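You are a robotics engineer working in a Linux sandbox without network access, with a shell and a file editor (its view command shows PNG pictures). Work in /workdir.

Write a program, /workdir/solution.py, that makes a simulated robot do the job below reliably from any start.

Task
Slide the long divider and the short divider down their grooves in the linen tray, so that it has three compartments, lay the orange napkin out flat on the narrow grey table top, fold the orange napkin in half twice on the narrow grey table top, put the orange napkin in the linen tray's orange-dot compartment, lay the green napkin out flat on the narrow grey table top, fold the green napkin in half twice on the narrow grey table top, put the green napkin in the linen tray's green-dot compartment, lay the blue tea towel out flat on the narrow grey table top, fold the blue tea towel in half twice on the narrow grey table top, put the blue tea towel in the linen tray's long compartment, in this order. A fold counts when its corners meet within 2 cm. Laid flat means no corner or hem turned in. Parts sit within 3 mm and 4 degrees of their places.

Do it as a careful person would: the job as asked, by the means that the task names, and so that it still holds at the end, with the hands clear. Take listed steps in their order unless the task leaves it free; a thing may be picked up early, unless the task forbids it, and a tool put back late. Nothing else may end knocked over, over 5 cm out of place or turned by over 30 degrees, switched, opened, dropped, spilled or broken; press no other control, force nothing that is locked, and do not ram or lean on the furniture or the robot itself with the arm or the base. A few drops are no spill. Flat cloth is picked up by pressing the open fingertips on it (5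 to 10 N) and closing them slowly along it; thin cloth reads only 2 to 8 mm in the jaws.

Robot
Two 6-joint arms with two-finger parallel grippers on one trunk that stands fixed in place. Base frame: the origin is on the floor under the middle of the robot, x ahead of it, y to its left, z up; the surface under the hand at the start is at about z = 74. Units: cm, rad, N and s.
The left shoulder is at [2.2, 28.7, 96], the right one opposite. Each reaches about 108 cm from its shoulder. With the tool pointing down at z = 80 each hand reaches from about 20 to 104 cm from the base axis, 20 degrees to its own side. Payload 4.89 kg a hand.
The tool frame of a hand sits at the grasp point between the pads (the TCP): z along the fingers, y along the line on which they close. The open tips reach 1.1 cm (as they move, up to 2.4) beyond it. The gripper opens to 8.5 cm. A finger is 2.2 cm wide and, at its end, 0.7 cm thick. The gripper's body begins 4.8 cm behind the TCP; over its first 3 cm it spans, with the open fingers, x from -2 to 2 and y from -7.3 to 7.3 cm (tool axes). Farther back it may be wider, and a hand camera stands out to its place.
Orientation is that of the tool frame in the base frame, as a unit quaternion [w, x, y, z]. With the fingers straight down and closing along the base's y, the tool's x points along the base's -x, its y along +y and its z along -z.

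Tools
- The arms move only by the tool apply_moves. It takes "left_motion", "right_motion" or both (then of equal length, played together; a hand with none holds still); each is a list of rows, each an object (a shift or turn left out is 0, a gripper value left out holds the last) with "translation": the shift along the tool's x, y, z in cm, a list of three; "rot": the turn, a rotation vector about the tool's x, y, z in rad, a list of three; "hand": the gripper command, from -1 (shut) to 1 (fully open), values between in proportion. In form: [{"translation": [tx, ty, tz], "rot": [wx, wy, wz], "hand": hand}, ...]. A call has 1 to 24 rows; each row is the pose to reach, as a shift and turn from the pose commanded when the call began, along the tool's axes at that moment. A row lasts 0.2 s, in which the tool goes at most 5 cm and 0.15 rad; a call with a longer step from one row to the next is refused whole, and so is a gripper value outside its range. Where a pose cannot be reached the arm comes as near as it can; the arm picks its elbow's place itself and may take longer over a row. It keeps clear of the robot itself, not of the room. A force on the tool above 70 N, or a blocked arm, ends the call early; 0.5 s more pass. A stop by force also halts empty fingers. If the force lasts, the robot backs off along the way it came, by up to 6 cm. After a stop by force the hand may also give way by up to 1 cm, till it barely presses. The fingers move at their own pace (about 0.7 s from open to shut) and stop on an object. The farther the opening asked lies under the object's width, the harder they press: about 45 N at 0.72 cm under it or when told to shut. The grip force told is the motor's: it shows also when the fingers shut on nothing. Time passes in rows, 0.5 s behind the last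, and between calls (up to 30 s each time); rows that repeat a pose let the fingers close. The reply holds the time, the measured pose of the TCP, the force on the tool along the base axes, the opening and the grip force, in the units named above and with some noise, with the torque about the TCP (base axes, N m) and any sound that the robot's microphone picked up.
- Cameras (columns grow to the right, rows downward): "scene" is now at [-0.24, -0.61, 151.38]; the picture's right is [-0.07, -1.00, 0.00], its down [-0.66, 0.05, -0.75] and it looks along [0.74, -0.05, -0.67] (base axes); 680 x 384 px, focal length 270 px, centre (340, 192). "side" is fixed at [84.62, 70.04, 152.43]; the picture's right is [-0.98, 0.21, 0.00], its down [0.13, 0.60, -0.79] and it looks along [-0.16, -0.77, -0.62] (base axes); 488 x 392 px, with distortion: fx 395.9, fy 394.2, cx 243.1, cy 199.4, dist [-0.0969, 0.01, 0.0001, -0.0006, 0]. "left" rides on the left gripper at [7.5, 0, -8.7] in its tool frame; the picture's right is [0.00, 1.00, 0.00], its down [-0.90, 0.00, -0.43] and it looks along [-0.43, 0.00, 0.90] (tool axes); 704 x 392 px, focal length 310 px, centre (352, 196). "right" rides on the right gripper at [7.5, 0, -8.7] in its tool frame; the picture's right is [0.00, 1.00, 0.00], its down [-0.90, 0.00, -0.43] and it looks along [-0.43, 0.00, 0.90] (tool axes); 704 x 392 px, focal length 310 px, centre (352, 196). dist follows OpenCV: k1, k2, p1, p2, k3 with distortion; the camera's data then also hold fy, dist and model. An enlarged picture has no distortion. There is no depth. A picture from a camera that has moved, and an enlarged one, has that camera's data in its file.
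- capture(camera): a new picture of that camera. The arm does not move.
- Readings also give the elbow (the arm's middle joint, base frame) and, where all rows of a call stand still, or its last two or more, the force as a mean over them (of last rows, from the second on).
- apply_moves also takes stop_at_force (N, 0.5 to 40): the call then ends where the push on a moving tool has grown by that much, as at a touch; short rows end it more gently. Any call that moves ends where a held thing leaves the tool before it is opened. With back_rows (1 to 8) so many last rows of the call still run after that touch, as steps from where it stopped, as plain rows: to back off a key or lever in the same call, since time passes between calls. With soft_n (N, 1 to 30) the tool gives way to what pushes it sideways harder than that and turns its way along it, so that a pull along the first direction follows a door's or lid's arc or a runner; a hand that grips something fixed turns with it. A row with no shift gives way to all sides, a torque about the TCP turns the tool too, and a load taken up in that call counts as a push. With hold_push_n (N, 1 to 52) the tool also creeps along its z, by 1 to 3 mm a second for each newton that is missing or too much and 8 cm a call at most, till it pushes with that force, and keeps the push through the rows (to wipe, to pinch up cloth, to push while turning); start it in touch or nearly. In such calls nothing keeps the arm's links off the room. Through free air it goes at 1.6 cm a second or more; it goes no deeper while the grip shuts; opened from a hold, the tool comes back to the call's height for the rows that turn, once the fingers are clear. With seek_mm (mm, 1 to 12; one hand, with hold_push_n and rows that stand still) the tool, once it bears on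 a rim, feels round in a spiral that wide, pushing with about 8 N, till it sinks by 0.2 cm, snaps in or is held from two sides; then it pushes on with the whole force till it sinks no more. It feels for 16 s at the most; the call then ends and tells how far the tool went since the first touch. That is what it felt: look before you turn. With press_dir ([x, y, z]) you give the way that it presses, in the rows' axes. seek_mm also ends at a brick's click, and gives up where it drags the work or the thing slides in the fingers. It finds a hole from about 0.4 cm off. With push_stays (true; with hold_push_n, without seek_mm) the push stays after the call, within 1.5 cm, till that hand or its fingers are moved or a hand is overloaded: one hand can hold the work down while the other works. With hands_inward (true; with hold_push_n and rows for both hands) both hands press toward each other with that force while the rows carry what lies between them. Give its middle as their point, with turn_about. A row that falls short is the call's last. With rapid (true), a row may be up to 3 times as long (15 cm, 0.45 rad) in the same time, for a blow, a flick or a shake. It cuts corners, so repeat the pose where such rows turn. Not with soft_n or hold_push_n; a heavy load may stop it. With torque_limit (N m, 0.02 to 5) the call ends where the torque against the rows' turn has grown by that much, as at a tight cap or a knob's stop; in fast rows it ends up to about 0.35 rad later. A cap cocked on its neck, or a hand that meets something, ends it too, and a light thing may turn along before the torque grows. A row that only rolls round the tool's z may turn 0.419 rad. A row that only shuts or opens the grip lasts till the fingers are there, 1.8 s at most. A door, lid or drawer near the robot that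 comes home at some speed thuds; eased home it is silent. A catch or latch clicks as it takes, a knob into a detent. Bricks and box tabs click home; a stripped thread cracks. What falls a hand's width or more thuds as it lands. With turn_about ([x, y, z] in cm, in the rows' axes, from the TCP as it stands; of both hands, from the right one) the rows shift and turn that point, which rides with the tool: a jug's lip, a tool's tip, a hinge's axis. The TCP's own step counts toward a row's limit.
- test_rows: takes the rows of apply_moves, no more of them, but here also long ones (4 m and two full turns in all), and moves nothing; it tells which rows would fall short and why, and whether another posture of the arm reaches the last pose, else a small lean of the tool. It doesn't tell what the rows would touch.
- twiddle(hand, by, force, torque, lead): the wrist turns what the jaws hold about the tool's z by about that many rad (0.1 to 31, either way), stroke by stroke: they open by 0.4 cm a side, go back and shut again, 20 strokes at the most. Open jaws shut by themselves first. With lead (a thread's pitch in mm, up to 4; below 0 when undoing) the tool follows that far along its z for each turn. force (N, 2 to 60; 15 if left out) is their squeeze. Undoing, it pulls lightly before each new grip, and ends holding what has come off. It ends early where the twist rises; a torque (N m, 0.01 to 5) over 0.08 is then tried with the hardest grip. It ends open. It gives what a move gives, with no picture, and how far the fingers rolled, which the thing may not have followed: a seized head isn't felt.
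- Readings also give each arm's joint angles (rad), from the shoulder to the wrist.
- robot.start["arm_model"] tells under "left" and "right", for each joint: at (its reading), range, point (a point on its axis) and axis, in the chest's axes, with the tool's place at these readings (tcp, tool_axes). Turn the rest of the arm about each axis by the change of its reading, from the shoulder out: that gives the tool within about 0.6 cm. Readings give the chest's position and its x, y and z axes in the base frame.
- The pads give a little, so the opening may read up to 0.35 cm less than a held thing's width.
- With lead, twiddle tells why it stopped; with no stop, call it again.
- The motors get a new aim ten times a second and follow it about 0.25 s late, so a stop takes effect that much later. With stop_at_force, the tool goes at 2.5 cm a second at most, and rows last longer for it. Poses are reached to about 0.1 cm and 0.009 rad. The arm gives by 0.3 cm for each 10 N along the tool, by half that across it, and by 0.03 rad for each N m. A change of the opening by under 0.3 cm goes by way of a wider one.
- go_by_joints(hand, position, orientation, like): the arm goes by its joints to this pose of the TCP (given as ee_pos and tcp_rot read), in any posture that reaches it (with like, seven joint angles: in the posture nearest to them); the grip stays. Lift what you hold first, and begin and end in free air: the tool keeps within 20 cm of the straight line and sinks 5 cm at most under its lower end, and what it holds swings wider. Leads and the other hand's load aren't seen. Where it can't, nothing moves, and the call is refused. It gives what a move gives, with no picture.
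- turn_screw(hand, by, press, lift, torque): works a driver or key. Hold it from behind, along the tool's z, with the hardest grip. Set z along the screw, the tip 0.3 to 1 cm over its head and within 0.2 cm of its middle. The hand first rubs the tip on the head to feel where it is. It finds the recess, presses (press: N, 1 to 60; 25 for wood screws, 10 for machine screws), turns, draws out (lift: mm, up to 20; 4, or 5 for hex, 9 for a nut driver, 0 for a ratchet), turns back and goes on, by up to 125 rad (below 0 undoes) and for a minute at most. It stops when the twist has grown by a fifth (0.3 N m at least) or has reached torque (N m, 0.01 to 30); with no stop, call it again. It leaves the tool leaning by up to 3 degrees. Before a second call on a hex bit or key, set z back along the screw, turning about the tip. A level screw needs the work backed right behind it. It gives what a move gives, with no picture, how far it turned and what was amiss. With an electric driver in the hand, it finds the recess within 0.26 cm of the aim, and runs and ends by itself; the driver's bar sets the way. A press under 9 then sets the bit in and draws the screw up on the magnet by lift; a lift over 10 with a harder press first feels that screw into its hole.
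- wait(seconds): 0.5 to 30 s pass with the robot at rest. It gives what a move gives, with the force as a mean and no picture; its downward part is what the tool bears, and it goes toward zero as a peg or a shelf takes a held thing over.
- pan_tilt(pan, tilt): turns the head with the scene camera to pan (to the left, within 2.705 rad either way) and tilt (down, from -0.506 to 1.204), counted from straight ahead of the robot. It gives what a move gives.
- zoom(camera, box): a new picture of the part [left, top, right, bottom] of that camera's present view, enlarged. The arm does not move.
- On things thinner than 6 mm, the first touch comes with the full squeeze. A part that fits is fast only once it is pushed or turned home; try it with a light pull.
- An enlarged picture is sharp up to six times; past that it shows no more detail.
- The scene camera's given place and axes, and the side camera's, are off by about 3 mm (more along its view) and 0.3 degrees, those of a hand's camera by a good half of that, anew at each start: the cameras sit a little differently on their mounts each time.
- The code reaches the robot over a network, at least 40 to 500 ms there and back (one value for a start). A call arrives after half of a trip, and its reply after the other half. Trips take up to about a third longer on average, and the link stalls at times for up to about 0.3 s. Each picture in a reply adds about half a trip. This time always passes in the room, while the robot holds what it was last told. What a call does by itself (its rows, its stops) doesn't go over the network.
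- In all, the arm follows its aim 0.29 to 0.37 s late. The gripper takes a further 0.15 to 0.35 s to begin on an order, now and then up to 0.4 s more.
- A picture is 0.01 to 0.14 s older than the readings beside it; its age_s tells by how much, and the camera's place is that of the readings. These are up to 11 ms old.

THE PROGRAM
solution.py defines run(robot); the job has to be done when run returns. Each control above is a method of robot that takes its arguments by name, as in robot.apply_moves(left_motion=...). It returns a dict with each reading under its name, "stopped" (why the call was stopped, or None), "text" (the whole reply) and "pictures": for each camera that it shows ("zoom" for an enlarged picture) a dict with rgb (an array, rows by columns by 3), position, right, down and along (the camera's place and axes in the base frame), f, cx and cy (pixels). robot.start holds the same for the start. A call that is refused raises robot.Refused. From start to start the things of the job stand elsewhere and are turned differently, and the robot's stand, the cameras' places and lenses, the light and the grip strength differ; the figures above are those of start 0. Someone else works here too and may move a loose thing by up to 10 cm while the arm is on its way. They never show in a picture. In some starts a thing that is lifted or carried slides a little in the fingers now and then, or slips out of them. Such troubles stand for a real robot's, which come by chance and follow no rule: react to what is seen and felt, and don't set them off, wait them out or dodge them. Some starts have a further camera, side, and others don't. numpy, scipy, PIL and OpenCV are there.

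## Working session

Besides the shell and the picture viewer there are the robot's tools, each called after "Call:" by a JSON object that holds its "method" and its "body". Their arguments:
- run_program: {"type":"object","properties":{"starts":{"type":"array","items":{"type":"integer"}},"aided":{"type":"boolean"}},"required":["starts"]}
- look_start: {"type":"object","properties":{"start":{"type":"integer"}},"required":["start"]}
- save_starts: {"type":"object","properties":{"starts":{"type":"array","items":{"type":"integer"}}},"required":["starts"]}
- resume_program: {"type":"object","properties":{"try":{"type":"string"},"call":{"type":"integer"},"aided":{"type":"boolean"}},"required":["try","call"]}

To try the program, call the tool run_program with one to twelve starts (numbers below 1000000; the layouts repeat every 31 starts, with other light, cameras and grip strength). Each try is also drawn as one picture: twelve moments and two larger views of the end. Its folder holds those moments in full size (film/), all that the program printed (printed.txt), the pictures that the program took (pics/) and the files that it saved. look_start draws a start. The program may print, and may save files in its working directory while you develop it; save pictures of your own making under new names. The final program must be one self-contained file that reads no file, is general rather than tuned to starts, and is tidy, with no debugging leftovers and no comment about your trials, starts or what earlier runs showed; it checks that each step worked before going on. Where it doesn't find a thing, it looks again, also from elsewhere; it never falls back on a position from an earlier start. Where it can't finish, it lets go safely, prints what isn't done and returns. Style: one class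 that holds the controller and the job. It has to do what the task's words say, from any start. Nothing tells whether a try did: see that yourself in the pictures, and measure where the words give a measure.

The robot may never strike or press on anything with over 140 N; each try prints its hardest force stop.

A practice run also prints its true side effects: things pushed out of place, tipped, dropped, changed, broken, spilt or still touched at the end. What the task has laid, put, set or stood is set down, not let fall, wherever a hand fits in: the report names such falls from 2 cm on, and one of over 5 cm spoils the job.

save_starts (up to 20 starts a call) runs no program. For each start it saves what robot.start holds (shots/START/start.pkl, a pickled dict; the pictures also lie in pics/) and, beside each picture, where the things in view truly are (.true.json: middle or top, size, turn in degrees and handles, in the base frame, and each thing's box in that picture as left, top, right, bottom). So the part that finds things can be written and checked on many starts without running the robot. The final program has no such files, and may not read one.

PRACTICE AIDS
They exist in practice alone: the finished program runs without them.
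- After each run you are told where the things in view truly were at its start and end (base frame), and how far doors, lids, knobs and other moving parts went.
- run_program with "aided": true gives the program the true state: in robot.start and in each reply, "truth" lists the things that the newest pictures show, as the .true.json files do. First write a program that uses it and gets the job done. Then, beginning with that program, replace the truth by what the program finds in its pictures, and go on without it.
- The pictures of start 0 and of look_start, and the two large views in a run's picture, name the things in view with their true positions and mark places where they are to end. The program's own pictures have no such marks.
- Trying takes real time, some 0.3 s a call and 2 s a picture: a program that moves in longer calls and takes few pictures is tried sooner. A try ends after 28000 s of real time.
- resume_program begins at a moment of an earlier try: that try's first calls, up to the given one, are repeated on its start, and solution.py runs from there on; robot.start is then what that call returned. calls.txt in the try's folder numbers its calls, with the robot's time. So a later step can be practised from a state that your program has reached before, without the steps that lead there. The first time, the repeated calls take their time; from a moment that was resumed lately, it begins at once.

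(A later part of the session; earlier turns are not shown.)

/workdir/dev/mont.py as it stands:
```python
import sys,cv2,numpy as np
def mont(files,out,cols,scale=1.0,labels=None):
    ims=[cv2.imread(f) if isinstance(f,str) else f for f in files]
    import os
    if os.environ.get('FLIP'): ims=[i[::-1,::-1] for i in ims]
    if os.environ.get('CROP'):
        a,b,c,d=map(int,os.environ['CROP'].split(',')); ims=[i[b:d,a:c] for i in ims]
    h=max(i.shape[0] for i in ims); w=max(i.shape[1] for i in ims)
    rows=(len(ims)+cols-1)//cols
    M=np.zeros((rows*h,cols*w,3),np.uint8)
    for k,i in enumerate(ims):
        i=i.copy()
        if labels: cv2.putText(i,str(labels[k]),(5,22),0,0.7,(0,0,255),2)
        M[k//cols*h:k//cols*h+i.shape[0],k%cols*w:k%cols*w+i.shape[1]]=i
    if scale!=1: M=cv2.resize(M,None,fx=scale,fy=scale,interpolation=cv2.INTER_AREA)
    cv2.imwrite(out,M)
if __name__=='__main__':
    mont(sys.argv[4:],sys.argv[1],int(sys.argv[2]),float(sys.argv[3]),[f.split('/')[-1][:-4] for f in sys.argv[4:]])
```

```bash
cd /workdir; cat src/d_cloth.py
```

```text
    # ------------------------------------------------------------ handling cloth

    def view_cloth(self, cloth, y):
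        """The shape of a cloth that lies near this y."""
        y = np.clip(y, -25, 15)
        self.travel(OPEN, **{hand: self.viewpoint(hand, (79, y + 13 * SIDE[hand]), 47, 0, 0.4) for hand in HANDS})
        return Shape([self.look(hand) for hand in HANDS], cloth.colour)

    def holding(self):
        """The hands that have something thin in their fingers."""
        return [hand for hand in HANDS if 0.07 < self.gap(hand) < 2.4]

    def step_aside(self, hand):
        self.travel(OPEN, **{hand: shifted(REST[hand], dy=12 * SIDE[hand])})

    def pinch(self, grasps, gap=PINCH_GAP):
        """Presses the open fingers down at these poses and closes them along the cloth."""
        low = {hand: shifted(grasp, dz=0.8 - tip_rise(gap)) for hand, grasp in grasps.items()}
        self.travel(gap, **{hand: shifted(near, dz=2.5) for hand, near in low.items()})
        self.play(self.plan({hand: [near] for hand, near in low.items()}, 10))
        if self.play({hand: ([near] * 6, [gap] * 5 + [0]) for hand, near in low.items()}, hold_push_n=7):
            self.set_gap(0, *grasps)
        self.show("pinch", *grasps)

    def slide(self, spots, places):
        """Presses shut finger tips on spots of a cloth, given in its frame, and takes it through places."""
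        places = np.array(places)
        run = np.concatenate([[0], np.cumsum(norm(np.diff(places[:, :2], axis=0)) + 14 * abs(np.diff(places[:, 2])) + 0.01)])
        marks = np.linspace(0, run[-1], int(run[-1] / 1.6) + 2)
        path = np.stack([np.interp(marks, run, column) for column in places.T], -1)
        turns = path[:, 2] - path[[0, -1], 2].mean()
        routes = {hand: within_reach(hand, [pose(placed(place, spot), TABLE_Z + 1.0, turn - 0.4 * SIDE[hand])
                                            for place, turn in zip(path, turns)]) for hand, spot in spots.items()}
        self.travel(0, **{hand: route[0] for hand, route in routes.items()})
        self.play({hand: ([route[0]] * 4, [None] * 4) for hand, route in routes.items()}, hold_push_n=4)
        for first in range(1, len(path), 24):
            parts = {hand: shifted(route[first:first + 24], dz=self.where(hand)[2] - route[0, 2])
                     for hand, route in routes.items()}
            if self.play({hand: (part, [None] * len(part)) for hand, part in parts.items()}, hold_push_n=4):
                break
        self.show("slid", *spots)

    def move_heap(self, hand, shape, goal, floor=TABLE_Z):
        grasp = within_reach(hand, pose(shape.centre, TABLE_Z + 0.3, arm_bearing(hand, shape.centre)))
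        self.move(**{hand: [(shifted(grasp, dz=10), 6), shifted(grasp, dz=2.5)]})
        self.feel(hand, grasp, 5)
        self.set_gap(0, hand)
        put = pose(goal, floor + 3, arm_bearing(hand, np.array(goal)))
        self.move(**{hand: [shifted(grasp, dz=24), shifted(put, dz=21), put]})
        self.set_gap(6, hand)
        self.rise(90, hand)

    def bring_forward(self, cloth, corners, y):
        """Slides a cloth till the edge between its second and third corners juts out over the
        table's front. Returns its corners then: far left, near left, near right, far right."""
        for _ in range(2):
            near, sides = corners[1:3], norm(corners[[0, 3]] - corners[1:3])
            width, length = norm(near[0] - near[1]), sides.mean()
            if width > 20:
                centre, turn = 5.0, bearing(near[0] - near[1]) - np.pi / 2
                spots = {hand: (0, SIDE[hand] * (width / 2 - 2.2)) for hand in HANDS}
            else:
                turn = bearing((corners[[0, 3]] - near).sum(0))
                if length > 25:
                    centre, reach = length / 2, 0.33 * length
                    fore = "left" if turn < -0.7 or (turn < 0.7 and y < 0) else "right"
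                    spots = {fore: (-reach, 0), OTHER[fore]: (reach, 0)}
                else:
                    centre, spots = 5.0, {"right": (0, 0)}
                    self.step_aside("left")
            places = [np.append(near.mean(0) + centre * heading(turn), wrap(turn)), (HEM_X + centre, y, 0)]
            if abs(wrap(turn)) > 0.7:
                places.insert(1, (max(HEM_X + 0.6 + np.hypot(width, length) / 2, places[1][0]), y, 0))
            self.slide(spots, places)
            self.tag = "forward"; shape = self.view_cloth(cloth, y); self.tag = ""
            corners = shape.cloth_corners()
            self.note("forward", corners, "sides", sides, norm(corners[[0, 3]] - corners[1:3]), self.corners(cloth.name)); self.draw(shape, [])
            if np.all(abs(corners[1:3, 0] - HEM_X - 0.15) < 0.85):
                return corners
            if np.any(corners[1:3, 0] < HEM_X) or np.any(corners[[0, 3], 0] - sides < HEM_X + 0.4):
                break
        raise Trouble(f"the {cloth.name} does not come to the table's edge")

    def grip_edge(self, ys, thickness, toe=0.12):
        """Scoops up what juts out over the table's front at these ys. Returns the hands' poses."""
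        def scoop(hand, x, z, gap):
            normal = heading(HEM_PITCH)
            x, z = np.array([x, z]) + normal * gap / 2 + normal[::-1] * [1, -1] * tip_rise(gap)
            return hem_pose(hand, (x, ys[hand]), z, HEM_PITCH, toe=toe)

        gaps = np.linspace(6.5, 0, 11)
        self.travel(6.5, **{hand: scoop(hand, HEM_X - 1.4, TABLE_Z - 2.8, 6.5) for hand in ys})
        self.move(speed=12, **{hand: [scoop(hand, GRIP_X, TABLE_Z - 2.8, 6.5)] for hand in ys})
        self.play({hand: ([scoop(hand, GRIP_X, TABLE_Z + thickness / 2 - gap * 2.8 / 6.5, gap) for gap in gaps], list(gaps))
                   for hand in ys})
        self.grip(*ys)
        self.show("edge", *ys)
        return {hand: self.where(hand) for hand in ys}

    def let_go(self, depth, thickness):
        """Lets go of a hem with both hands, and smooths down the ends that stood in the jaws."""
        routes = {}
        for hand in HANDS:
            held = self.where(hand)
            onward = heading(held[3] + np.pi / 2)
            onward *= np.sign(onward @ [1, 0.8 * SIDE[hand]]) * min(depth + 1.9, max(TABLE_BACK - 4 - held[0], 0))
            over = shifted(held, *onward, TABLE_Z + thickness + 0.7 - held[2])
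            routes[hand] = [over, shifted(over, dz=-0.75), shifted(over, dz=2)]
        self.set_gap(3, *HANDS)
        self.tag = "opened"; self.peek(0, 0, "right"); self.tag = ""
        self.play(self.plan(routes, 5))
        self.tag = "wiped"; self.peek(0, 0, "right"); self.tag = ""

    # ------------------------------------------------------------ laying out flat

    @staticmethod
    def route_is_safe(routes):
        """Whether the hands can go through these poses together."""
        fine = np.linspace(0, 1, 6)[:, None, None]
        poses = {}
        for hand, route in routes.items():
            route = np.array(route)
            poses[hand] = within_reach(hand, (route[:-1] + fine * np.diff(route, axis=0)).reshape(-1, 6))
            if abs(arm_at(hand, poses[hand]).roll).max() > MAX_ROLL:
                return False
        return arm_clearance(poses["left"], poses["right"], PINCH_GAP).min() > 1

    def plan_lift(self, spots, cloth, y):
        """Routes from pinching two spots to where the cloth hangs between the hands, or None."""
        options = []
        for order in (spots, spots[::-1]):
            grasps = {hand: pinch_pose(hand, spot) for hand, spot in zip(HANDS, order)}
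            chord, middle = (grasps["left"] - grasps["right"])[:2], (grasps["left"] + grasps["right"])[:2] / 2
            turn = wrap(np.pi / 2 - bearing(chord))
            if abs(turn) > 2.1 or min(grasp[0] for grasp in grasps.values()) < TABLE_FRONT + 0.4:
                continue
            choices = {hand: [] for hand in HANDS}
            for hand, flip, tilt in product(HANDS, (-np.pi, 0, np.pi), (0, 0.2, -0.2, 0.4, -0.4)):
                grasp = grasps[hand] + [0, 0, 1.1 * abs(tilt), flip, *tilt * heading(grasps[hand][3])]
                route = [grasp, shifted(grasp, dz=9)] + [
                    pose(middle + part * ([TABLE_FRONT + 7, y] - middle)
                         + SIDE[hand] * heading(bearing(chord) + part * turn) * norm(chord) / 2,
                         TABLE_Z + np.hypot(*cloth.size) * (0.35 + 0.6 * part), grasp[3] + part * turn,
                         (1 - part) * grasp[4:]) for part in (0.5, 1)]
                arm = arm_at(hand, np.array(route))
                if arm.stretch[0] < MAX_STRETCH and abs(arm.roll).max() < MAX_ROLL - 0.15:
                    choices[hand].append((3 * abs(tilt) + 0.1 * abs(arm.roll).mean(), route))
            options += [(abs(turn) + left[0] + right[0], left[1], right[1]) for left, right in product(*choices.values())]
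        for _, left, right in sorted(options, key=lambda option: option[0]):
            if arm_clearance(left[0], right[0], PINCH_GAP) > 1 and self.route_is_safe({
                    hand: route + [shifted(route[-1], dx=dx, dz=TABLE_Z + z - route[-1][2]) for dx, z in ((-17, 10), (22, 0))]
                    for hand, route in zip(HANDS, (left, right))}):
                return {"left": left, "right": right}
        return None

    def spread(self, routes, cloth, y):
        """Pinches a cloth with both hands, lifts it, stretches it and lays it out."""
        self.pinch({hand: route[0] for hand, route in routes.items()})
        self.play(self.plan({hand: route[1:2] for hand, route in routes.items()}, 15))
        if len(self.holding()) == 2:
            self.play(self.plan({hand: route[2:] for hand, route in routes.items()}, 24))
        if len(self.holding()) == 2:
            room = max(np.hypot(*cloth.size) - (self.where("left") - self.where("right"))[1], 0.2) / 2
            taut = self.play(self.plan({hand: [shifted(routes[hand][-1], dy=SIDE[hand] * room)] for hand in HANDS}, 2.2),
                             stop_at_force=2.5)
            self.note("stretched", bool(taut), (self.where("left") - self.where("right"))[1], [self.gap(h) for h in HANDS], [self.force(h)[1] for h in HANDS])
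        return self.lay(cloth, y)

    def lay(self, cloth, y, length=None):
        """Draws a held cloth over the table's front edge till it lies on the table, and lets go."""
        hands, top = self.holding(), TABLE_Z + 0.95 * np.hypot(*cloth.size)
        if not hands:
            return False
        if len(hands) == 1:
            self.rise(92, *HANDS)
            self.step_aside(OTHER[hands[0]])
            hung = {hand: pose((TABLE_FRONT + 7, y), top, handy_yaw(hand, (TABLE_FRONT, y), 0)) for hand in hands}
            self.play(self.plan({hand: [shifted(self.where(hand), dz=10), hung[hand]] for hand in hands}, 24))
        else:
            width = (self.where("left") - self.where("right"))[1] - 0.5
            hung = {hand: self.where(hand) for hand in hands}
            for hand in hands:
                hung[hand][1] = y + SIDE[hand] * width / 2
        margin = 2.5 if length else 6 - 1.3 * len(hands)
        self.tag = "hang"; view = self.look_ahead(); self.tag = ""
        length = length or hanging_length(view, cloth.colour, list(hung.values())) or min(cloth.size)
        reach = min(ARM_BASE[hand][0] + np.sqrt(98 ** 2 - (start[1] - ARM_BASE[hand][1]) ** 2) for hand, start in hung.items())
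        end = min(TABLE_FRONT + margin + length, TABLE_BACK - 5, reach)
        self.note("lay", hands, length, end)
        path = [(TABLE_FRONT - 10, top - TABLE_Z - 2), (TABLE_FRONT - 10, max(length - 10, 8)),
                (TABLE_FRONT + 0.4 * length, 0.25 * length), (end - 4, 3.2), (end, 1.5)]
        stopped = self.play(self.plan({hand: [pose((x, start[1]), TABLE_Z + z, start[3], start[4:]) for x, z in path]
                                       for hand, start in hung.items()}, 20))
        if stopped and len(self.holding()) == 1 < len(hands):
            return self.lay(cloth, y)
        if len(hands) == 2 and not stopped:
            self.let_go(2.3, 0.15)
        else:
            self.set_gap(5, *hands)
        return True

    def relay(self, cloth, shape, hem, y):
        """Lays a cloth out anew by the corners of this hem, which faces the robot."""
        depth = np.ptp(shape.outline @ heading(bearing(hem[0] - hem[1]) - np.pi / 2))
        far = hem + depth * heading(bearing(hem[0] - hem[1]) - np.pi / 2)
        corners = self.bring_forward(cloth, np.array([far[0], *hem, far[1]]), y)
        grasps = self.grip_edge({hand: corner[1] - HEM_INSET * SIDE[hand] for hand, corner in zip(HANDS, corners[1:3])}, 0.1)
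        self.play(self.plan({hand: [hem_pose(hand, (x, grasp[1] - 0.1 * SIDE[hand]), TABLE_Z + z, pitch) for x, z, pitch in (
            (GRIP_X + 0.5, 3, 0.8), (TABLE_FRONT + 7, 14, 0), (TABLE_FRONT + 7, 0.95 * np.hypot(*cloth.size), 0))]
            for hand, grasp in grasps.items()}, 20))
        return self.lay(cloth, y, min(cloth.size) - GRIP_X + HEM_X if len(self.holding()) == 2 else None)

    def flatten(self, cloth, y, at):
        """Lifts and lays a cloth till it lies flat with a long hem toward the robot. Returns its shape."""
        laid, slid, longest = False, False, max(cloth.size)
        for attempt in range(14):
            self.tag = "state"; shape = self.view_cloth(cloth, at); self.tag = ""
            at, size = shape.centre[1], shape.box()[1]
            self.note("STATE", attempt, shape.area, size, shape.corner_gaps(), self.corners(cloth.name))
            if shape.is_flat(cloth.size) and size[1] > longest - 2:
                return shape
            self.budget()
            holds = shape.holds(longest, laid)
            if shape.area > 0.8 * np.prod(cloth.size) and size[0] > size[1] + 6:
                holds = [hold for hold in holds if abs(unit(hold.spots[0].xy - hold.spots[1].xy)[0]) > 0.9]
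            self.draw(shape, holds)
            shift = np.array([TABLE_FRONT + 2.5 - shape.outline[:, 0].min(), y - at])
            shift[0] = min(shift[0], TABLE_BACK - 1 - shape.outline[:, 0].max())
            fussy = norm(shift) > 3 and laid and not slid
            slid = False
            for hold in [hold for hold in holds if hold.score > holds[0].score - (0.6 if fussy else 9)]:
                if (hold.hem is not None and abs(wrap(bearing(hold.hem[0] - hold.hem[1]) - np.pi / 2)) < 0.7
                        and hold.hem[:, 0].min() > TABLE_FRONT - 0.5):
                    self.note("clean", hold.score, hold.hem)
                    try:
                        laid = self.relay(cloth, shape, hold.hem, y)
                    except Trouble as trouble:
                        self.note("TROUBLE", trouble)
                    break
                routes = self.plan_lift(hold.spots, cloth, y)
                if routes:
                    self.note("hold", hold.score, [spot.xy for spot in hold.spots])
                    laid = self.spread(routes, cloth, y)
                    break
            else:
                hand = "left" if at > y else "right"
                self.note("grab", hand, fussy)
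                self.step_aside(OTHER[hand])
                if fussy:
                    start = shape.leading_point(shift)
                    self.slide({hand: (0, 0)}, [(*start, 0), (*start + shift, 0)])
                    at, slid = y, True
                    continue
                self.pinch({hand: within_reach(hand, pose(shape.centre, TABLE_Z, arm_bearing(hand, shape.centre)))}, 6)
                self.rise(84, hand)
                laid = self.lay(cloth, y)
            at = y if laid else at
        raise Trouble(f"the {cloth.name} does not come flat")

    # ------------------------------------------------------------ folding

    def fold(self, cloth, corners, y):
        """Folds the edge between a cloth's second and third corners on to the opposite one."""
        length = norm(corners[[0, 3]] - corners[1:3]).mean()
        thickness = 0.1 if norm(corners[1] - corners[2]) > 20 else 0.25
        corners = self.bring_forward(cloth, corners, y)
        near, far = corners[1:3], corners[[0, 3]]
        grasps = self.grip_edge({hand: corner[1] - HEM_INSET * SIDE[hand] for hand, corner in zip(HANDS, near)}, thickness)
        if len(self.holding()) < 2:
            self.set_gap(4, *HANDS)
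            raise Trouble(f"the {cloth.name} is not in the fingers")
        tips = np.array([grasps[hand][:2] for hand in HANDS])
        depths, span = np.maximum(tips[:, 0] - near[:, 0], 1.2), tips[0, 1] - tips[1, 1] - 0.2
        depth, top = depths.mean(), length / 2 - depths.mean()

        def toward(far, short, z, pitch=0.0):
            """Both hands' poses `short` cm before where the held corners would lie on the far ones."""
            turn = np.clip(bearing(far[0] - far[1]) - np.pi / 2, -0.15, 0.15)
            return {hand: hem_pose(hand, placed([*far.mean(0), turn], (-depths[k] - short, SIDE[hand] * span / 2)),
                                   TABLE_Z + z, pitch, turn) for k, hand in enumerate(HANDS)}

        def aim(far):
            seen = [find_corner(self.look(hand), cloth.colour, corner, SIDE[hand]) for hand, corner in zip(HANDS, far)]
            self.note("aim", [None if corner is None else corner - old for corner, old in zip(seen, far)])
            return far if any(corner is None for corner in seen) else np.array(seen)

        reach = min(ARM_BASE[hand][0] + np.sqrt(90 ** 2 - (tip[1] - ARM_BASE[hand][1]) ** 2) for hand, tip in zip(HANDS, tips))
        pull = np.clip(far[:, 0].max() + 1 - reach, 0, far[:, 0].min() - length / 2 - TABLE_FRONT - 2.5)
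        start = [(0.4, 2.4, 0.85), (0.36 * top, 0.45 * top, 0.4)] if pull < 1.5 else [
            (-0.15 * pull, 1 + 0.15 * pull, 0.95), (-0.8 * pull, 1.5 + 0.52 * pull, 0.7), (-0.5 * pull + 0.15 * top, 0.65 * top, 0.3)]
        far = far - [pull * (pull >= 1.5), 0]
        apex = toward(far, top - 0.5, top - 0.8)
        self.note("fold", length, depths, span, pull)
        self.move(speed=14, **{hand: [hem_pose(hand, (tip[0] + dx, tip[1] - 0.1 * SIDE[hand]), TABLE_Z + z, pitch)
                                      for dx, z, pitch in start] + [apex[hand]] for hand, tip in zip(HANDS, tips)})
        self.tag = "apex"; far = aim(far)
        self.move(speed=14, **{hand: [toward(far, 0.7 * top, 0.7 * top + 0.3)[hand], toward(far, 3.5, 4.3)[hand]] for hand in HANDS})
        self.tag = "over"; far = aim(far)
        self.move(speed=8, **{hand: [goal] for hand, goal in toward(far, 0.6, 1.3 + 2 * thickness).items()})
        self.show("folded", *HANDS)
        self.let_go(depth, 2 * thickness + 0.1)
        self.tag = "fold"; shape = self.view_cloth(cloth, y); self.tag = ""
        self.note("FOLD", "expected", length / 2, norm(near[0] - near[1]), shape.area, *shape.box(), shape.corner_gaps(), self.corners(cloth.name))
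        self.draw(shape, []); self.inspect(shape)
        return shape

    # ------------------------------------------------------------ stowing

    def stowing_route(self, cloth, length, toe):
        """The right hand's poses from where a folded cloth hangs over its compartment to where it lies in it."""
        oblong = cloth.size[0] < cloth.size[1]
        turn = -0.7 + wrap(self.tray[2] + np.pi / 2 + 0.7, np.pi) if oblong else wrap(self.tray[2], np.pi / 2)
        place = np.append(placed(self.tray, cloth.compartment), turn)
        held = length - GRIP_X + HEM_X
        last = -length / 2 + GRIP_X - HEM_X + 0.7 - 3.0 * oblong
        return np.array([hem_pose("right", placed(place, (last + run, 0)), TRAY_FLOOR_Z + z, 0.15, turn, toe) for run, z in (
            (held - 1.2, held + 8), (held - 1.2, held + 1.2), (held / 2, held / 2 + 1.8), (2.2, 3.8), (0, 1.7))])

    def stow(self, cloth, shape, y):
        """Carries a twice folded cloth to its compartment and lays it in."""
        corners = shape.cloth_corners()
        length = norm(corners[[0, 3]] - corners[1:3]).mean()
        middle = self.bring_forward(cloth, corners, y)[1:3, 1].mean()
        self.step_aside("left")
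        toe = next((toe for toe in (0, 0.1, 0.2) if arm_at("right", self.stowing_route(cloth, length, toe)[2:]).stretch.max() < MAX_STRETCH), 0.3)
        toe *= abs(self.stowing_route(cloth, length, 0)[0, 3] - np.pi / 2) > 0.9
        self.grip_edge({"right": middle}, 0.6, toe)
        if not self.holding():
            raise Trouble(f"the {cloth.name} is not in the fingers")
        route = self.stowing_route(cloth, length, toe)
        self.move(speed=14, right=[hem_pose("right", (GRIP_X + run, middle), TABLE_Z + z, pitch, toe=toe) for run, z, pitch in (
            (0.3, 2.4, 0.9), (0.6 * length, 0.8 * length, 0.2), (0.7 * length, length + 7, 0.15))])
        self.tag = "lifted"; self.peek(self.where("right")[:3] - [0, 0, 6], 13)
        self.move(speed=18, right=[route[0]])
        self.tag = "overtray"; self.locate_tray(self.look("right"))
        route = self.stowing_route(cloth, length, toe)
        self.move(speed=8, right=list(route[:3]))
        self.tag = "half"; self.peek(0, 0, "right")
        self.move(speed=8, right=list(route[3:]))
        self.tag = "laid"; self.peek(0, 0, "right"); self.show("stowed", "right")
        self.set_gap(2.4, "right")
        self.move(speed=10, right=[shifted(self.where("right"), dz=7)])
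        self.tag = "intray"
        view = self.look_at("right", placed(self.tray, cloth.compartment), 30, 0, 0.15)
        self.zoom_at(view, "right", at_height(placed(self.tray, cloth.compartment), TRAY_FLOOR_Z), max(cloth.size) * 0.33); self.tag = ""
        self.note("STOWED", self.corners(cloth.name))
```

```bash
cd /workdir; cat src/c_rigid.py
```

```text
    # ------------------------------------------------------------ the tray

    def survey(self, shift=0.0):
        """Views of the whole table from both hands."""
        self.rise(92, *HANDS)
        self.move(left=[(self.viewpoint("left", (82, 5 + shift), 50, 0, 0.38), OPEN)],
                  right=[(self.viewpoint("right", (82, -55 + shift), 52, 0, 0.38), OPEN)])
        return [self.look(hand) for hand in HANDS]

    def locate_tray(self, view):
        """Updates the tray's place from a view. Returns whether the tray is there."""
        if self.tray is not None:
            place, _, fitting = fit_box([view], self.tray, TRAY_SIZE, TABLE_Z, TRAY_RIM_Z, (0.8, 0.3))
            self.note("refit", place - self.tray, fitting)
            if fitting > 0.75:
                if norm((place - self.tray) * [1, 1, 18]) > 0.2:
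                    self.tray = place
                return True
        place, score = match_rectangle(colour_map([view], "wood", TRAY_RIM_Z), TRAY_SIZE, 0.7, 0.06)
        options = [place + [0, 0, k * np.pi / 2] for k in range(4)]
        if self.tray is None:
            spot = rectangle(1.5, 1.5)
            place = max(options, key=lambda option: sum(
                view.share(colour, at_height(placed(option, dot + spot), TRAY_FLOOR_Z))
                for colour, dot in DOTS.items()))
        else:
            place = min(options, key=lambda option: abs(wrap(option[2] - self.tray[2])))
        if score < 0.55:
            return False
        self.tray = fit_box([view], place, TRAY_SIZE, TABLE_Z, TRAY_RIM_Z, (1.5, 0.6, 0.3))[0]
        return True

    def measure_tray(self, overview):
        """Fits the tray in views from several sides, which also calibrates the right camera."""
        if not self.locate_tray(overview):
            raise Trouble("the tray is not in sight")
        outward = arm_bearing("right", self.tray)
        views = [overview] + [self.look_at("right", self.tray, 40, outward + turn, 0.36)
                              for turn in (-1.4, 1.4)]
        views.append(self.look_at("right", self.tray, 29, handy_yaw("right", self.tray, self.tray[2], np.pi / 2), 0.1))
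        mount = self.mount["right"].copy()
        self.tray, _, fitting = fit_box(views, self.tray, TRAY_SIZE, TABLE_Z, TRAY_RIM_Z,
                                        (1.5, 0.6, 0.3), mount=mount)
        self.note("tray", self.tray, fitting, mount[:3], np.degrees(mount[3:]))
        if fitting < 0.7:
            raise Trouble("the views of the tray disagree")
        self.mount["right"] = mount
        overview.correct(mount)

    # ------------------------------------------------------------ the dividers

    def spot_divider(self, divider, views):
        """The rough place of a divider that stands upright, outside the tray or else in it."""
        image = colour_map(views, "brown", DIVIDER_TOP_Z)
        for earlier in DIVIDERS[:DIVIDERS.index(divider)]:
            image[beyond(compose(self.tray, earlier.seat), earlier.size, MAP) < 0.8] = 0
        for margin in (0.5, -2):
            inside = beyond(self.tray, TRAY_SIZE, MAP) < margin
            place, score = match_rectangle(image * (inside == (margin < 0)), divider.size, 0.9, 0.025)
            self.note("spot", place, score)
            if score > 0.6:
                return place
        raise Trouble(f"the {divider.name} is not in sight")

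    def measure_divider(self, divider, place):
        """The exact place of an upright divider (any ribs toward its -x), and the view of it."""
        z = DIVIDER_TOP_Z - DIVIDER_CHAMFER
        for height in (29, 33, 26):
            view = self.look_at("right", place, height, handy_yaw("right", place, place[2], np.pi), 0.0)
            found, size, fitting = fit_box([view], place, divider.size, z, z, (1.5, 1.5, 0.5, 0.25), 0.5)
            leaning = (size[0] - divider.size[0]) / 2
            found, length = max((centre_between_ends(view, compose(found, (x, 0, 0)), size[1], z)
                                 for x in (-leaning, leaning)), key=lambda result: result[1])
            self.note("divider", found, size, length, fitting)
            if fitting > 0.5 and size[0] > 0.3 and abs(length / divider.size[1] - 1) < 0.03:
                lines = [at_height(placed(found, np.linspace([x, -1.3], [x, 1.3], 21)), DIVIDER_TOP_Z)
                         for x in (-0.65, 0.65)]
                contrasts = [np.ptp(view.sample(view.value, view.project(line))) for line in lines]
                return found + [0, 0, np.pi * np.argmax(contrasts)], view
            place = self.spot_divider(divider, [view])
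        raise Trouble(f"the {divider.name} cannot be made out")

    @staticmethod
    def clear_spot(view, place, offsets, width):
        """Of these offsets along a thing, the first with the least cloth where the fingers go."""
        footprint = np.stack(np.meshgrid(np.linspace(-width, width, 9), np.linspace(-2, 2, 9)), -1)
        footprint = footprint[abs(footprint[..., 0]) > 0.5]
        return min(offsets, key=lambda offset: round(20 * sum(
            view.share(colour, at_height(placed(place, footprint + [0, offset]), TABLE_Z + 2))
            for colour in ("orange", "green", "blue"))))

    @staticmethod
    def carrying_yaws(hand, start, goal, period):
        """The hand's yaws for taking a long thing across its width at one place and setting it down
        at another. The thing looks the same when turned by `period`."""
        options = []
        for half_turns in (-1, 0, 1):
            first = handy_yaw(hand, start, start[2] + np.pi / 2, np.pi) + half_turns * np.pi
            second = handy_yaw(hand, goal, first + goal[2] - start[2], period)
            rolls = abs(first - arm_bearing(hand, start)), abs(second - arm_bearing(hand, goal))
            options.append((max(rolls), first, second))
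        return min(options)[1:]

    def take_divider(self, divider, place):
        """Grips a divider and lifts it. Returns the hand's pose in the divider's frame, with the
        height counted from its lower edge."""
        place, view = self.measure_divider(divider, place)
        offsets = (2.4, -2.4, 4, -4, 6, -6) if divider.ribbed else (0, 2, -2, 4, -4, 5.5, -5.5)
        hold = (0, self.clear_spot(view, place, offsets, 2.0))
        yaw = self.carrying_yaws("right", place, compose(self.tray, divider.seat), divider.period)[0]
        take = pose(placed(place, hold), DIVIDER_TOP_Z - DIVIDER_GRIP, yaw)
        self.move(right=[(shifted(take, dz=8), 2.4), shifted(take, dz=DIVIDER_GRIP + 0.6)])
        if self.feel("right", take, 6):
            raise Trouble(f"the fingers met the {divider.name}")
        self.grip("right")
        self.show("held", "right")
        if not 0.3 < self.gap("right") < 1.3:
            raise Trouble(f"the {divider.name} is not in the fingers")
        held, along = self.where("right"), heading(place[2] + np.pi / 2)
        self.move(right=[shifted(held, dz=2)], speed=8)
        self.rise(held[2] + 10, "right")
        return pose((0, (held[:2] - place[:2]) @ along), held[2] - STAND_FLOOR_Z, yaw - place[2], (0, held[4:] @ along))

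    @staticmethod
    def placing_pose(divider, grasp, place, floor):
        """The pose of the right hand, with this grasp on a divider, that has it standing at a place."""
        yaw = handy_yaw("right", place, place[2] + grasp[3], divider.period)
        place = np.append(place[:2], yaw - grasp[3])
        return pose(placed(place, grasp[:2]), floor + grasp[2], yaw, placed([0, 0, place[2]], grasp[4:]))

    def lower_by(self, hand, drop, speed=2.5, **options):
        """Lowers a hand straight down from where it is."""
        return self.play(self.plan({hand: [shifted(self.where(hand), dz=-drop)]}, speed), **options)

    def settle(self, hand, goal, lever):
        """Comes down toward a pose, correcting the errors that show at the end of a lever."""
        self.move(**{hand: [shifted(goal, dz=4), shifted(goal, dz=2.2)]})
        for rest in (1.6, 1.0, 0.4):
            error = (self.where(hand) - goal) * [1, 1, 0, 1, 1, 1]
            if norm(error[:2]) + lever * abs(error[3]) < 0.08:
                break
            self.play({hand: ([shifted(goal + 0.2 * error, dz=rest + 0.3)], [None])})
            self.lower_by(hand, 0.3)
        self.note("settled", (self.where(hand) - goal) * [1, 1, 1, lever, lever, lever], rest)

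    def probe_grooves(self, aim, across):
        """Lowers a held divider a little way into its grooves, in small steps. Returns None, or
        where it sticks: its height over the rim, and the torques about its pitch and the vertical."""
        rim = aim[2] + TRAY_RIM_Z - TRAY_FLOOR_Z
        free = np.array(self.readings["right_moment"])
        for height in np.arange(0.6, -1.1, -0.18):
            stopped = self.lower_by("right", self.where("right")[2] - rim - height, stop_at_force=6)
            if stopped and not self.holding():
                raise Trouble(stopped)
            torque = self.readings["right_moment"] - free
            self.note("   step", self.where("right") - aim, self.force("right"), torque[:2] @ across, torque[2])
            if stopped or abs(torque[:2] @ across) > 0.13 or self.force("right")[2] > 3.5:
                return height, torque[:2] @ across, torque[2]
        return None

    def enter_grooves(self, divider, aim):
        """Feels a held divider's ends into their grooves. Returns whether they went in."""
        length, along, across = divider.size[1], heading(aim[3]), heading(aim[3] + np.pi / 2)
        hold = (aim[:2] - placed(self.tray, divider.seat[:2])) @ along
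        searches = {end: [(-0.16, 0), (-0.14, 0), (0.2, 0.25), (0, -0.5)] for end in (1, -1)}
        for _ in range(5):
            self.settle("right", shifted(aim, dz=TRAY_RIM_Z - TRAY_FLOOR_Z + 0.8), length / 2)
            stuck = self.probe_grooves(aim, across)
            self.note("PROBE", stuck)
            if stuck is None:
                return True
            height, pitching, turning = stuck
            end = 1 if pitching < 0 else -1
            if height > 0.5 or not searches[end]:
                break
            if abs(turning) > 0.55 * abs(pitching):
                forward, sideways = 0, 0.13 * end * np.sign(turning)
            else:
                forward, sideways = searches[end].pop(0)
            aim = shifted(aim, *end * forward * along + sideways * (0.5 + end * hold / length) * across)
            aim[3] += end * sideways / length
        return False

    def set_down(self, goal, gap):
        """Sets down what the right hand holds, pressing it level, and lets go."""
        self.rise(goal[2] + 8, "right")
        self.move(right=[shifted(goal, dz=8), shifted(goal, dz=2)])
        self.feel("right", shifted(goal, dz=-1), 8)
        self.set_gap(gap, "right")
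        self.rise(88, "right")

    def is_seated(self, divider):
        """Whether a divider's top shows where it belongs, and nothing of it higher up."""
        seat = compose(self.tray, divider.seat)
        view = self.look_at("right", seat, 36, handy_yaw("right", seat, seat[2], np.pi), 0.45)
        shares = [[view.share("brown", at_height(placed(seat, np.linspace([0, 0.3], [0, 0.45], 9) * divider.size[1] * end),
                                                 TRAY_FLOOR_Z + DIVIDER_HEIGHT + above))
                   for end in (1, -1)] for above in (-0.1, 1.2)]
        self.note("seated?", shares)
        return min(shares[0]) > 0.7 and max(shares[1]) < 0.3

    def fit_divider(self, divider, views, err):
        place = self.spot_divider(divider, views)
        for n in range(3):
            grasp = self.take_divider(divider, place)
            yaw = self.placing_pose(divider, grasp, compose(self.tray, divider.seat), TRAY_FLOOR_Z)[3]
            self.move(right=[self.viewpoint("right", self.tray, 38, yaw, 0.3)])
            self.locate_tray(self.look("right"))
            aim = self.placing_pose(divider, grasp, compose(self.tray, divider.seat), TRAY_FLOOR_Z)
            if n == 0:
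                aim[:2] += err[0] * heading(aim[3]) + err[1] * heading(aim[3] + np.pi / 2); aim[3] += err[2] / divider.size[1] * 2
                aim[4:] += err[3] * heading(aim[3])
            if self.enter_grooves(divider, aim):
                self.lower_by("right", self.where("right")[2] - aim[2] - 0.6, 1.8, soft_n=1, stop_at_force=12)
                self.note("down", self.where("right") - aim, self.force("right"), self.readings["right_moment"])
                self.feel("right", shifted(self.where("right"), dz=aim[2] - 0.5 - self.where("right")[2]), 10)
                self.note("home", self.where("right") - aim, self.force("right"))
                self.set_gap(2.4, "right")
                self.rise(88, "right")
                return self.is_seated(divider)
            place = compose(self.tray, divider.rest)
            self.set_down(self.placing_pose(divider, grasp, place, TRAY_FLOOR_Z), 2.4)

    # ------------------------------------------------------------ the stand

    def locate_stand(self, views):
        image = colour_map(views, "wood", TABLE_Z + 0.9)
        image[beyond(self.tray, TRAY_SIZE, MAP) < 2] = 0
        place, score = match_rectangle(image, STAND_SIZE, 0.4, 0.04)
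        self.note("stand", place, score)
        if score < 0.5:
            raise Trouble("the stand is not in sight")
        return place

    def carry_stand(self, place, goal, floor):
        view = self.look_at("right", place, 30, 0, 0.15)
        place = self.locate_stand([view])
        hold = (0, self.clear_spot(view, place, (4.6, -4.6, 0), 5.0))
        first, second = self.carrying_yaws("right", place, goal, np.pi)
        goal = np.append(goal[:2], place[2] + second - first)
        take = pose(placed(place, hold), TABLE_Z - 0.1, first)
        put = pose(placed(goal, hold), floor - 0.1, second)
        self.move(right=[shifted(take, dz=8), shifted(take, dz=2.2)])
        self.feel("right", take, 6)
        self.grip("right")
        self.show("gripped", "right")
        self.move(right=[shifted(take, dz=9), shifted(put, dz=9), shifted(put, dz=1.2)])
        self.show("carried", "right")
        self.feel("right", shifted(put, dz=-0.5), 3)
        self.show("put", "right")
        self.set_gap(7, "right")
        self.rise(88, "right")
        return place
```

```bash
cd /workdir; cat src/z_dev.py src/e16.py; cat dev/fake.py; cat /tmp/t.py
```

```text
import time, json, traceback
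STARTS={(81.7,-57.0):0,(83.5,-62.6):1,(82.7,-57.8):2,(82.7,-62.4):3,(81.3,-57.6):4,(82.3,-64.7):5,(84.8,-63.9):6,(81.9,-59.8):7,(81.3,-58.1):8,(82.6,-56.0):9,(83.2,-55.7):10,(83.8,-66.3):11,(84.5,-72.0):12,(82.3,-59.2):13,(83.1,-60.2):14,(82.8,-67.0):15,(82.5,-59.1):16,(81.8,-58.0):17,(84.6,-55.6):18,(85.8,-57.3):19,(81.7,-56.9):20,(83.2,-60.3):21,(82.8,-65.2):22,(82.8,-58.3):23,(80.9,-72.8):24,(84.0,-57.9):25,(83.2,-59.5):26,(85.8,-59.2):27,(82.6,-56.3):28,(83.0,-63.5):29,(82.9,-55.8):30}
class Dev(LinenJob):
    def __init__(self,robot):
        self.T={}; self.t0=time.time(); self.f=open('log.txt','w'); self.np=0; self.nc=0; self.tag=''
        self.readings=robot.start
        self.take_truth(robot.start)
        if 'linen tray' in self.T:
            c=self.T['linen tray']['centre']
            self.layout=STARTS[min(STARTS,key=lambda k:np.hypot(k[0]-c[0],k[1]-c[1]))]
        super().__init__(robot)
    def take_truth(self,r):
        for t in r.get('truth',[]): self.T[t['name']]=t
    def note(self,*a):
        def f(x):
            if isinstance(x,(np.ndarray,float,np.floating)): return np.round(np.asarray(x,float),2).tolist()
            if isinstance(x,dict): return {k:f(v) for k,v in x.items()}
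            if isinstance(x,(list,tuple)): return [f(v) for v in x]
            return x
        print(f"{self.readings.get('clock',0):6.1f} {time.time()-self.t0:5.0f} c{self.nc} p{self.np}",*[f(x) for x in a],file=self.f,flush=True)
    def command(self,name,**kw):
        r=super().command(name,**kw); self.nc+=1
        self.take_truth(r)
        if r.get('stopped') and 'by as much as was asked' not in r['stopped']: self.note('   STOP',r['stopped'][:140])
        for k in r:
            if 'sound' in k or 'heard' in k: self.note('   SOUND',r[k])
        if name in ('capture','zoom'):
            pic=list(r['pictures'].values())[0]; self.np+=1
            import sys
            fr=sys._getframe(2); fn=fr.f_code.co_name
            n=f"p{self.np:03d}_{kw['camera']}{'Z' if name=='zoom' else ''}_{self.tag or fn}"
            cv2.imwrite(n+'.png',pic['rgb'][:,:,::-1],[cv2.IMWRITE_PNG_COMPRESSION,1])
            meta={k:(v.tolist() if isinstance(v,np.ndarray) else v) for k,v in pic.items() if k!='rgb'}
            meta['truth']=self.T; meta['now']={k:v for k,v in self.readings.items() if k.startswith(('left_','right_','clock'))}
            meta['white']=self.white[kw['camera']].tolist(); meta['mount']=self.mount[kw['camera']].tolist()
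            json.dump(meta,open(n+'.json','w'))
        return r
    def show(self,tag,*hs):
        n=self.readings
        for h in hs: self.note(tag,h,self.where(h),'F',self.force(h),'gap',n[h+'_finger_gap'],'gf',n[h+'_grip_force'])
    def zoom_at(self,view,camera,point,half):
        u,v=view.project(point); h,w=view.hue.shape
        hh=max(view.focal*half/norm(np.asarray(point)-view.position),h/12); hw=hh*w/h
        u=np.clip(u,hw,w-hw); v=np.clip(v,hh,h-hh)
        return self.look_closely(camera,[u-hw,v-hh,u+hw,v+hh])
    def corners(self,name): return np.array(self.T[name]['corners'])
def _peek(self,point,half,cam='scene'):
    if cam=='scene':
        v=View(self.robot.start['pictures']['scene'],self.white['scene'],np.zeros(6)); self.zoom_at(v,'scene',np.array(point,float),half)
    else: self.command('capture',camera=cam)
Dev.peek=_peek

class OutOfTime(Exception): pass
def _budget(self):
    if time.time()-self.t0>getattr(self,'limit',1e9): raise OutOfTime()
Dev.budget=_budget
def top_image(view,y0,half=32,res=0.125):
    X,Y=np.meshgrid(np.arange(108,54,-res),np.arange(y0+half,y0-half,-res),indexing='ij')
    P=view.project(np.stack([X,Y,np.full_like(X,74.3)],-1)).astype(np.float32)
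    return np.clip(cv2.remap(view.rgb,P[...,0],P[...,1],cv2.INTER_CUBIC)[:,:,::-1]*255,0,255).astype(np.uint8)
def _draw(self,shape,holds,name=None):
    y0=shape.centre[1]; im=np.ascontiguousarray(top_image(shape.views[0],y0))
    px=lambda p:(int((y0+32-p[1])*8),int((108-p[0])*8))
    for k,l in shape.tips().items():
        cv2.circle(im,px(shape.outline[k]),3,(0,0,255),-1); cv2.putText(im,'%.1f'%l,px(shape.outline[k]+[1,-1]),0,0.5,(0,0,160),1)
    for n,h in list(enumerate(holds[:2]))[::-1]:
        cv2.line(im,px(h.spots[0].xy),px(h.spots[1].xy),[(255,0,255),(255,255,0)][n],1)
    self.last_drawn=(im,px,name or f'top{self.np:03d}.png'); cv2.imwrite(self.last_drawn[2],im)
Dev.draw=_draw
_pinch=Dev.pinch
def _pinch2(self,grasps,*a):
    if getattr(self,'last_drawn',None):
        im,px,n=self.last_drawn; self.last_drawn=None
        for g in grasps.values():
            d=heading(g[3]+np.pi/2)*2.25; cv2.line(im,px(g[:2]+d),px(g[:2]-d),(0,255,255),3)
        cv2.imwrite(n,im)
    return _pinch(self,grasps,*a)
Dev.pinch=_pinch2
def _inspect(self,shape):
    c=shape.cloth_corners(); self.tag='corner'
    for view,hand,k in zip(shape.views,HANDS,(0,3)):
        self.zoom_at(view,hand,at_height(c[k]+[-1,-SIDE[hand]*2.5],74.4),4.5)
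    self.tag=''
Dev.inspect=_inspect
ORDER=[0,1,2,3,4,8,12,14,16,24,6,11]
def run(robot):
    b=Dev(robot); b.limit=1150
    n=ORDER.index(b.layout) if b.layout in ORDER else 0
    cloth=CLOTHS[[0,2,0,2,1,2,0,2,1,1,2,0][n]]
    b.note('variant',cloth.name)
    try:
        views=b.survey()
        b.move(left=[REST['left']])
        b.measure_tray(views[1])
        for d in DIVIDERS:
            b.fit_divider(d,views,np.zeros(4))
            views=[b.look_at('right',(75,-20),45,0,0.25)]
        home=b.carry_stand(b.locate_stand(views),compose(b.tray,(8,0,0)),TRAY_FLOOR_Z)
        views=b.survey()
        edge=placed(b.tray,rectangle(*TRAY_SIZE))[:,1].max()
        sh={c.colour:Shape(views,c.colour) for c in CLOTHS}
        gy=sh['green'].outline[:,1]
        if cloth.colour!='orange':
            b.move_heap('right',sh['orange'],placed(b.tray,DOTS['orange']),TRAY_FLOOR_Z)
        if cloth.colour=='blue':
            b.step_aside('left')
            b.move_heap('right',sh['green'],placed(b.tray,DOTS['green']),TRAY_FLOOR_Z)
        if cloth.colour!='blue' or n>4:
            b.move_heap('left',sh['blue'],(94,gy.max()-6)); at=gy.max()-6
        if cloth.colour!='blue' or n<=4: at=sh[cloth.colour].centre[1]
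        left={'orange':gy.min(),'green':gy.max()-13,'blue':gy.max()+4}[cloth.colour]
        y=(edge+left)/2
        b.note('area',edge,left,y)
        b.command('pan_tilt',pan=float(np.arctan2(y,68)),tilt=0.72)
        b.robot.start['pictures']['scene']=b.command('capture',camera='scene')['pictures']['scene']
        shape=b.flatten(cloth,y,at)
        b.draw(shape,[]); b.inspect(shape); b.last_drawn=None
        shape=b.fold(cloth,shape.cloth_corners(),y)
        y=min(left-max(cloth.size)/2-4,0) if cloth.colour!='blue' else left-25
        shape=b.fold(cloth,np.roll(shape.cloth_corners(),1 if y<0 else -1,0),y)
        if cloth.colour=='blue':
            b.step_aside('left')
            b.carry_stand(compose(b.tray,(8,0,0)),home,TABLE_Z)
        b.stow(cloth,shape,y)
    except Exception:
        b.note(traceback.format_exc())
"""A kinematic stand-in for the robot, to catch slips in the code before a real try."""
import pickle,json,glob,numpy as np,os,sys,importlib.util
from scipy.spatial.transform import Rotation as Rot
class Fake:
    class Refused(Exception): pass
    def __init__(s,k):
        s.start=pickle.load(open(f'/workdir/shots/{k}/start.pkl','rb'))
        th={}
        for f in glob.glob(f'/workdir/shots/{k}/pics/*.true.json'):
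            for t in json.load(open(f))['things']: th[t['name']]=t
        s.start['truth']=list(th.values()); s.r={k:v for k,v in s.start.items() if k!='pictures'}
    def apply_moves(s,**kw):
        s.r=dict(s.r)
        for h in ('left','right'):
            rows=kw.get(h+'_motion')
            if not rows: continue
            assert 1<=len(rows)<=24
            R=Rot.from_quat(np.roll(s.r[h+'_tcp_rot'],-1)); p=np.array(s.r[h+'_ee_pos'])
            s.r[h+'_ee_pos']=(p+R.apply(rows[-1]['translation'])).tolist(); s.r[h+'_tcp_rot']=np.roll((R*Rot.from_rotvec(rows[-1]['rot'])).as_quat(),1).tolist()
            for r in rows:
                if 'hand' in r: s.r[h+'_finger_gap']=max(0.15,(r['hand']+1)*4.25); s.r[h+'_grip_force']=30*(r['hand']<-0.9)
            n=len(rows)
        s.r['clock']+=0.2*n+0.8
        return s.r
    def wait(s,seconds): return s.r
    def pan_tilt(s,**k): return s.r
    def capture(s,camera): return {'stopped':None,'pictures':{camera:s.start['pictures'][camera]}}
    def zoom(s,camera,box): return {'stopped':None,'pictures':{'zoom':s.start['pictures'][camera]}}
if __name__=='__main__':
    sp=importlib.util.spec_from_file_location('sol','/workdir/solution.py'); m=importlib.util.module_from_spec(sp); sp.loader.exec_module(m)
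    os.makedirs('/tmp/fake',exist_ok=True); os.chdir('/tmp/fake')
    for k in map(int,sys.argv[1:]):
        for f in glob.glob('p*'): os.remove(f)
        f=Fake(k); m.run(f); print(k,'ok',f.r['clock'])
import sys; sys.path.insert(0,'/workdir/dev')
import fake,importlib.util,os,numpy as np,glob,time,cv2
sp=importlib.util.spec_from_file_location('sol','/workdir/solution.py'); m=importlib.util.module_from_spec(sp); sp.loader.exec_module(m)
os.makedirs('/tmp/fake',exist_ok=True); os.chdir('/tmp/fake')
from lib import pic
from mont import mont
def shape(run,p,col):
    V=[]
    for n in (p-1,p):
        P=pic(glob.glob(f'/workdir/runs/{run}/p{n:03d}*.png')[0]); v=m.View(P,np.array(P['white'],np.float32),np.array(P['mount'])); v.hide_fingers(); V.append(v)
    return m.Shape(V,col)
if __name__=='__main__':
  f=fake.Fake(14); b=m.Dev(f); files=[]
  for run,p,col,laid in [('013_start14',2,'green',0),('013_start14',6,'green',1),('013_start14',10,'green',1),('013_start293',6,'green',1),('013_start293',10,'green',1),('012_start16',2,'blue',0),('012_start16',6,'blue',1),('012_start16',10,'blue',1),('012_start48',6,'blue',1),('012_start48',18,'blue',1),('012_start47',10,'blue',1),('012_start17',6,'blue',1)]:
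    sh=shape(run,p,col); c=[c for c in m.CLOTHS if c.colour==col][0]
    t=time.time(); H=sh.holds(max(c.size),laid); b.draw(sh,H,f'{run}_{p}.png'); files.append(f'{run}_{p}.png'); t1=time.time()
    for i,h in enumerate(H[:40]):
        r=b.plan_lift(h.spots,c,5)
        if r: b.pinch({k:v[0] for k,v in r.items()}); b.spread({k:v[1:] for k,v in r.items()},c,5,40); b.view_cloth=None; b.move(**{h:[m.shifted(m.REST[h],dx=10)] for h in m.HANDS}); break
    print(run,p,len(H),i,round(h.score,2),h.hem is not None,'%.2f %.2f'%(t1-t,time.time()-t1),sh.is_flat(c.size))
  mont(files,'/tmp/m.png',4,0.8)
```

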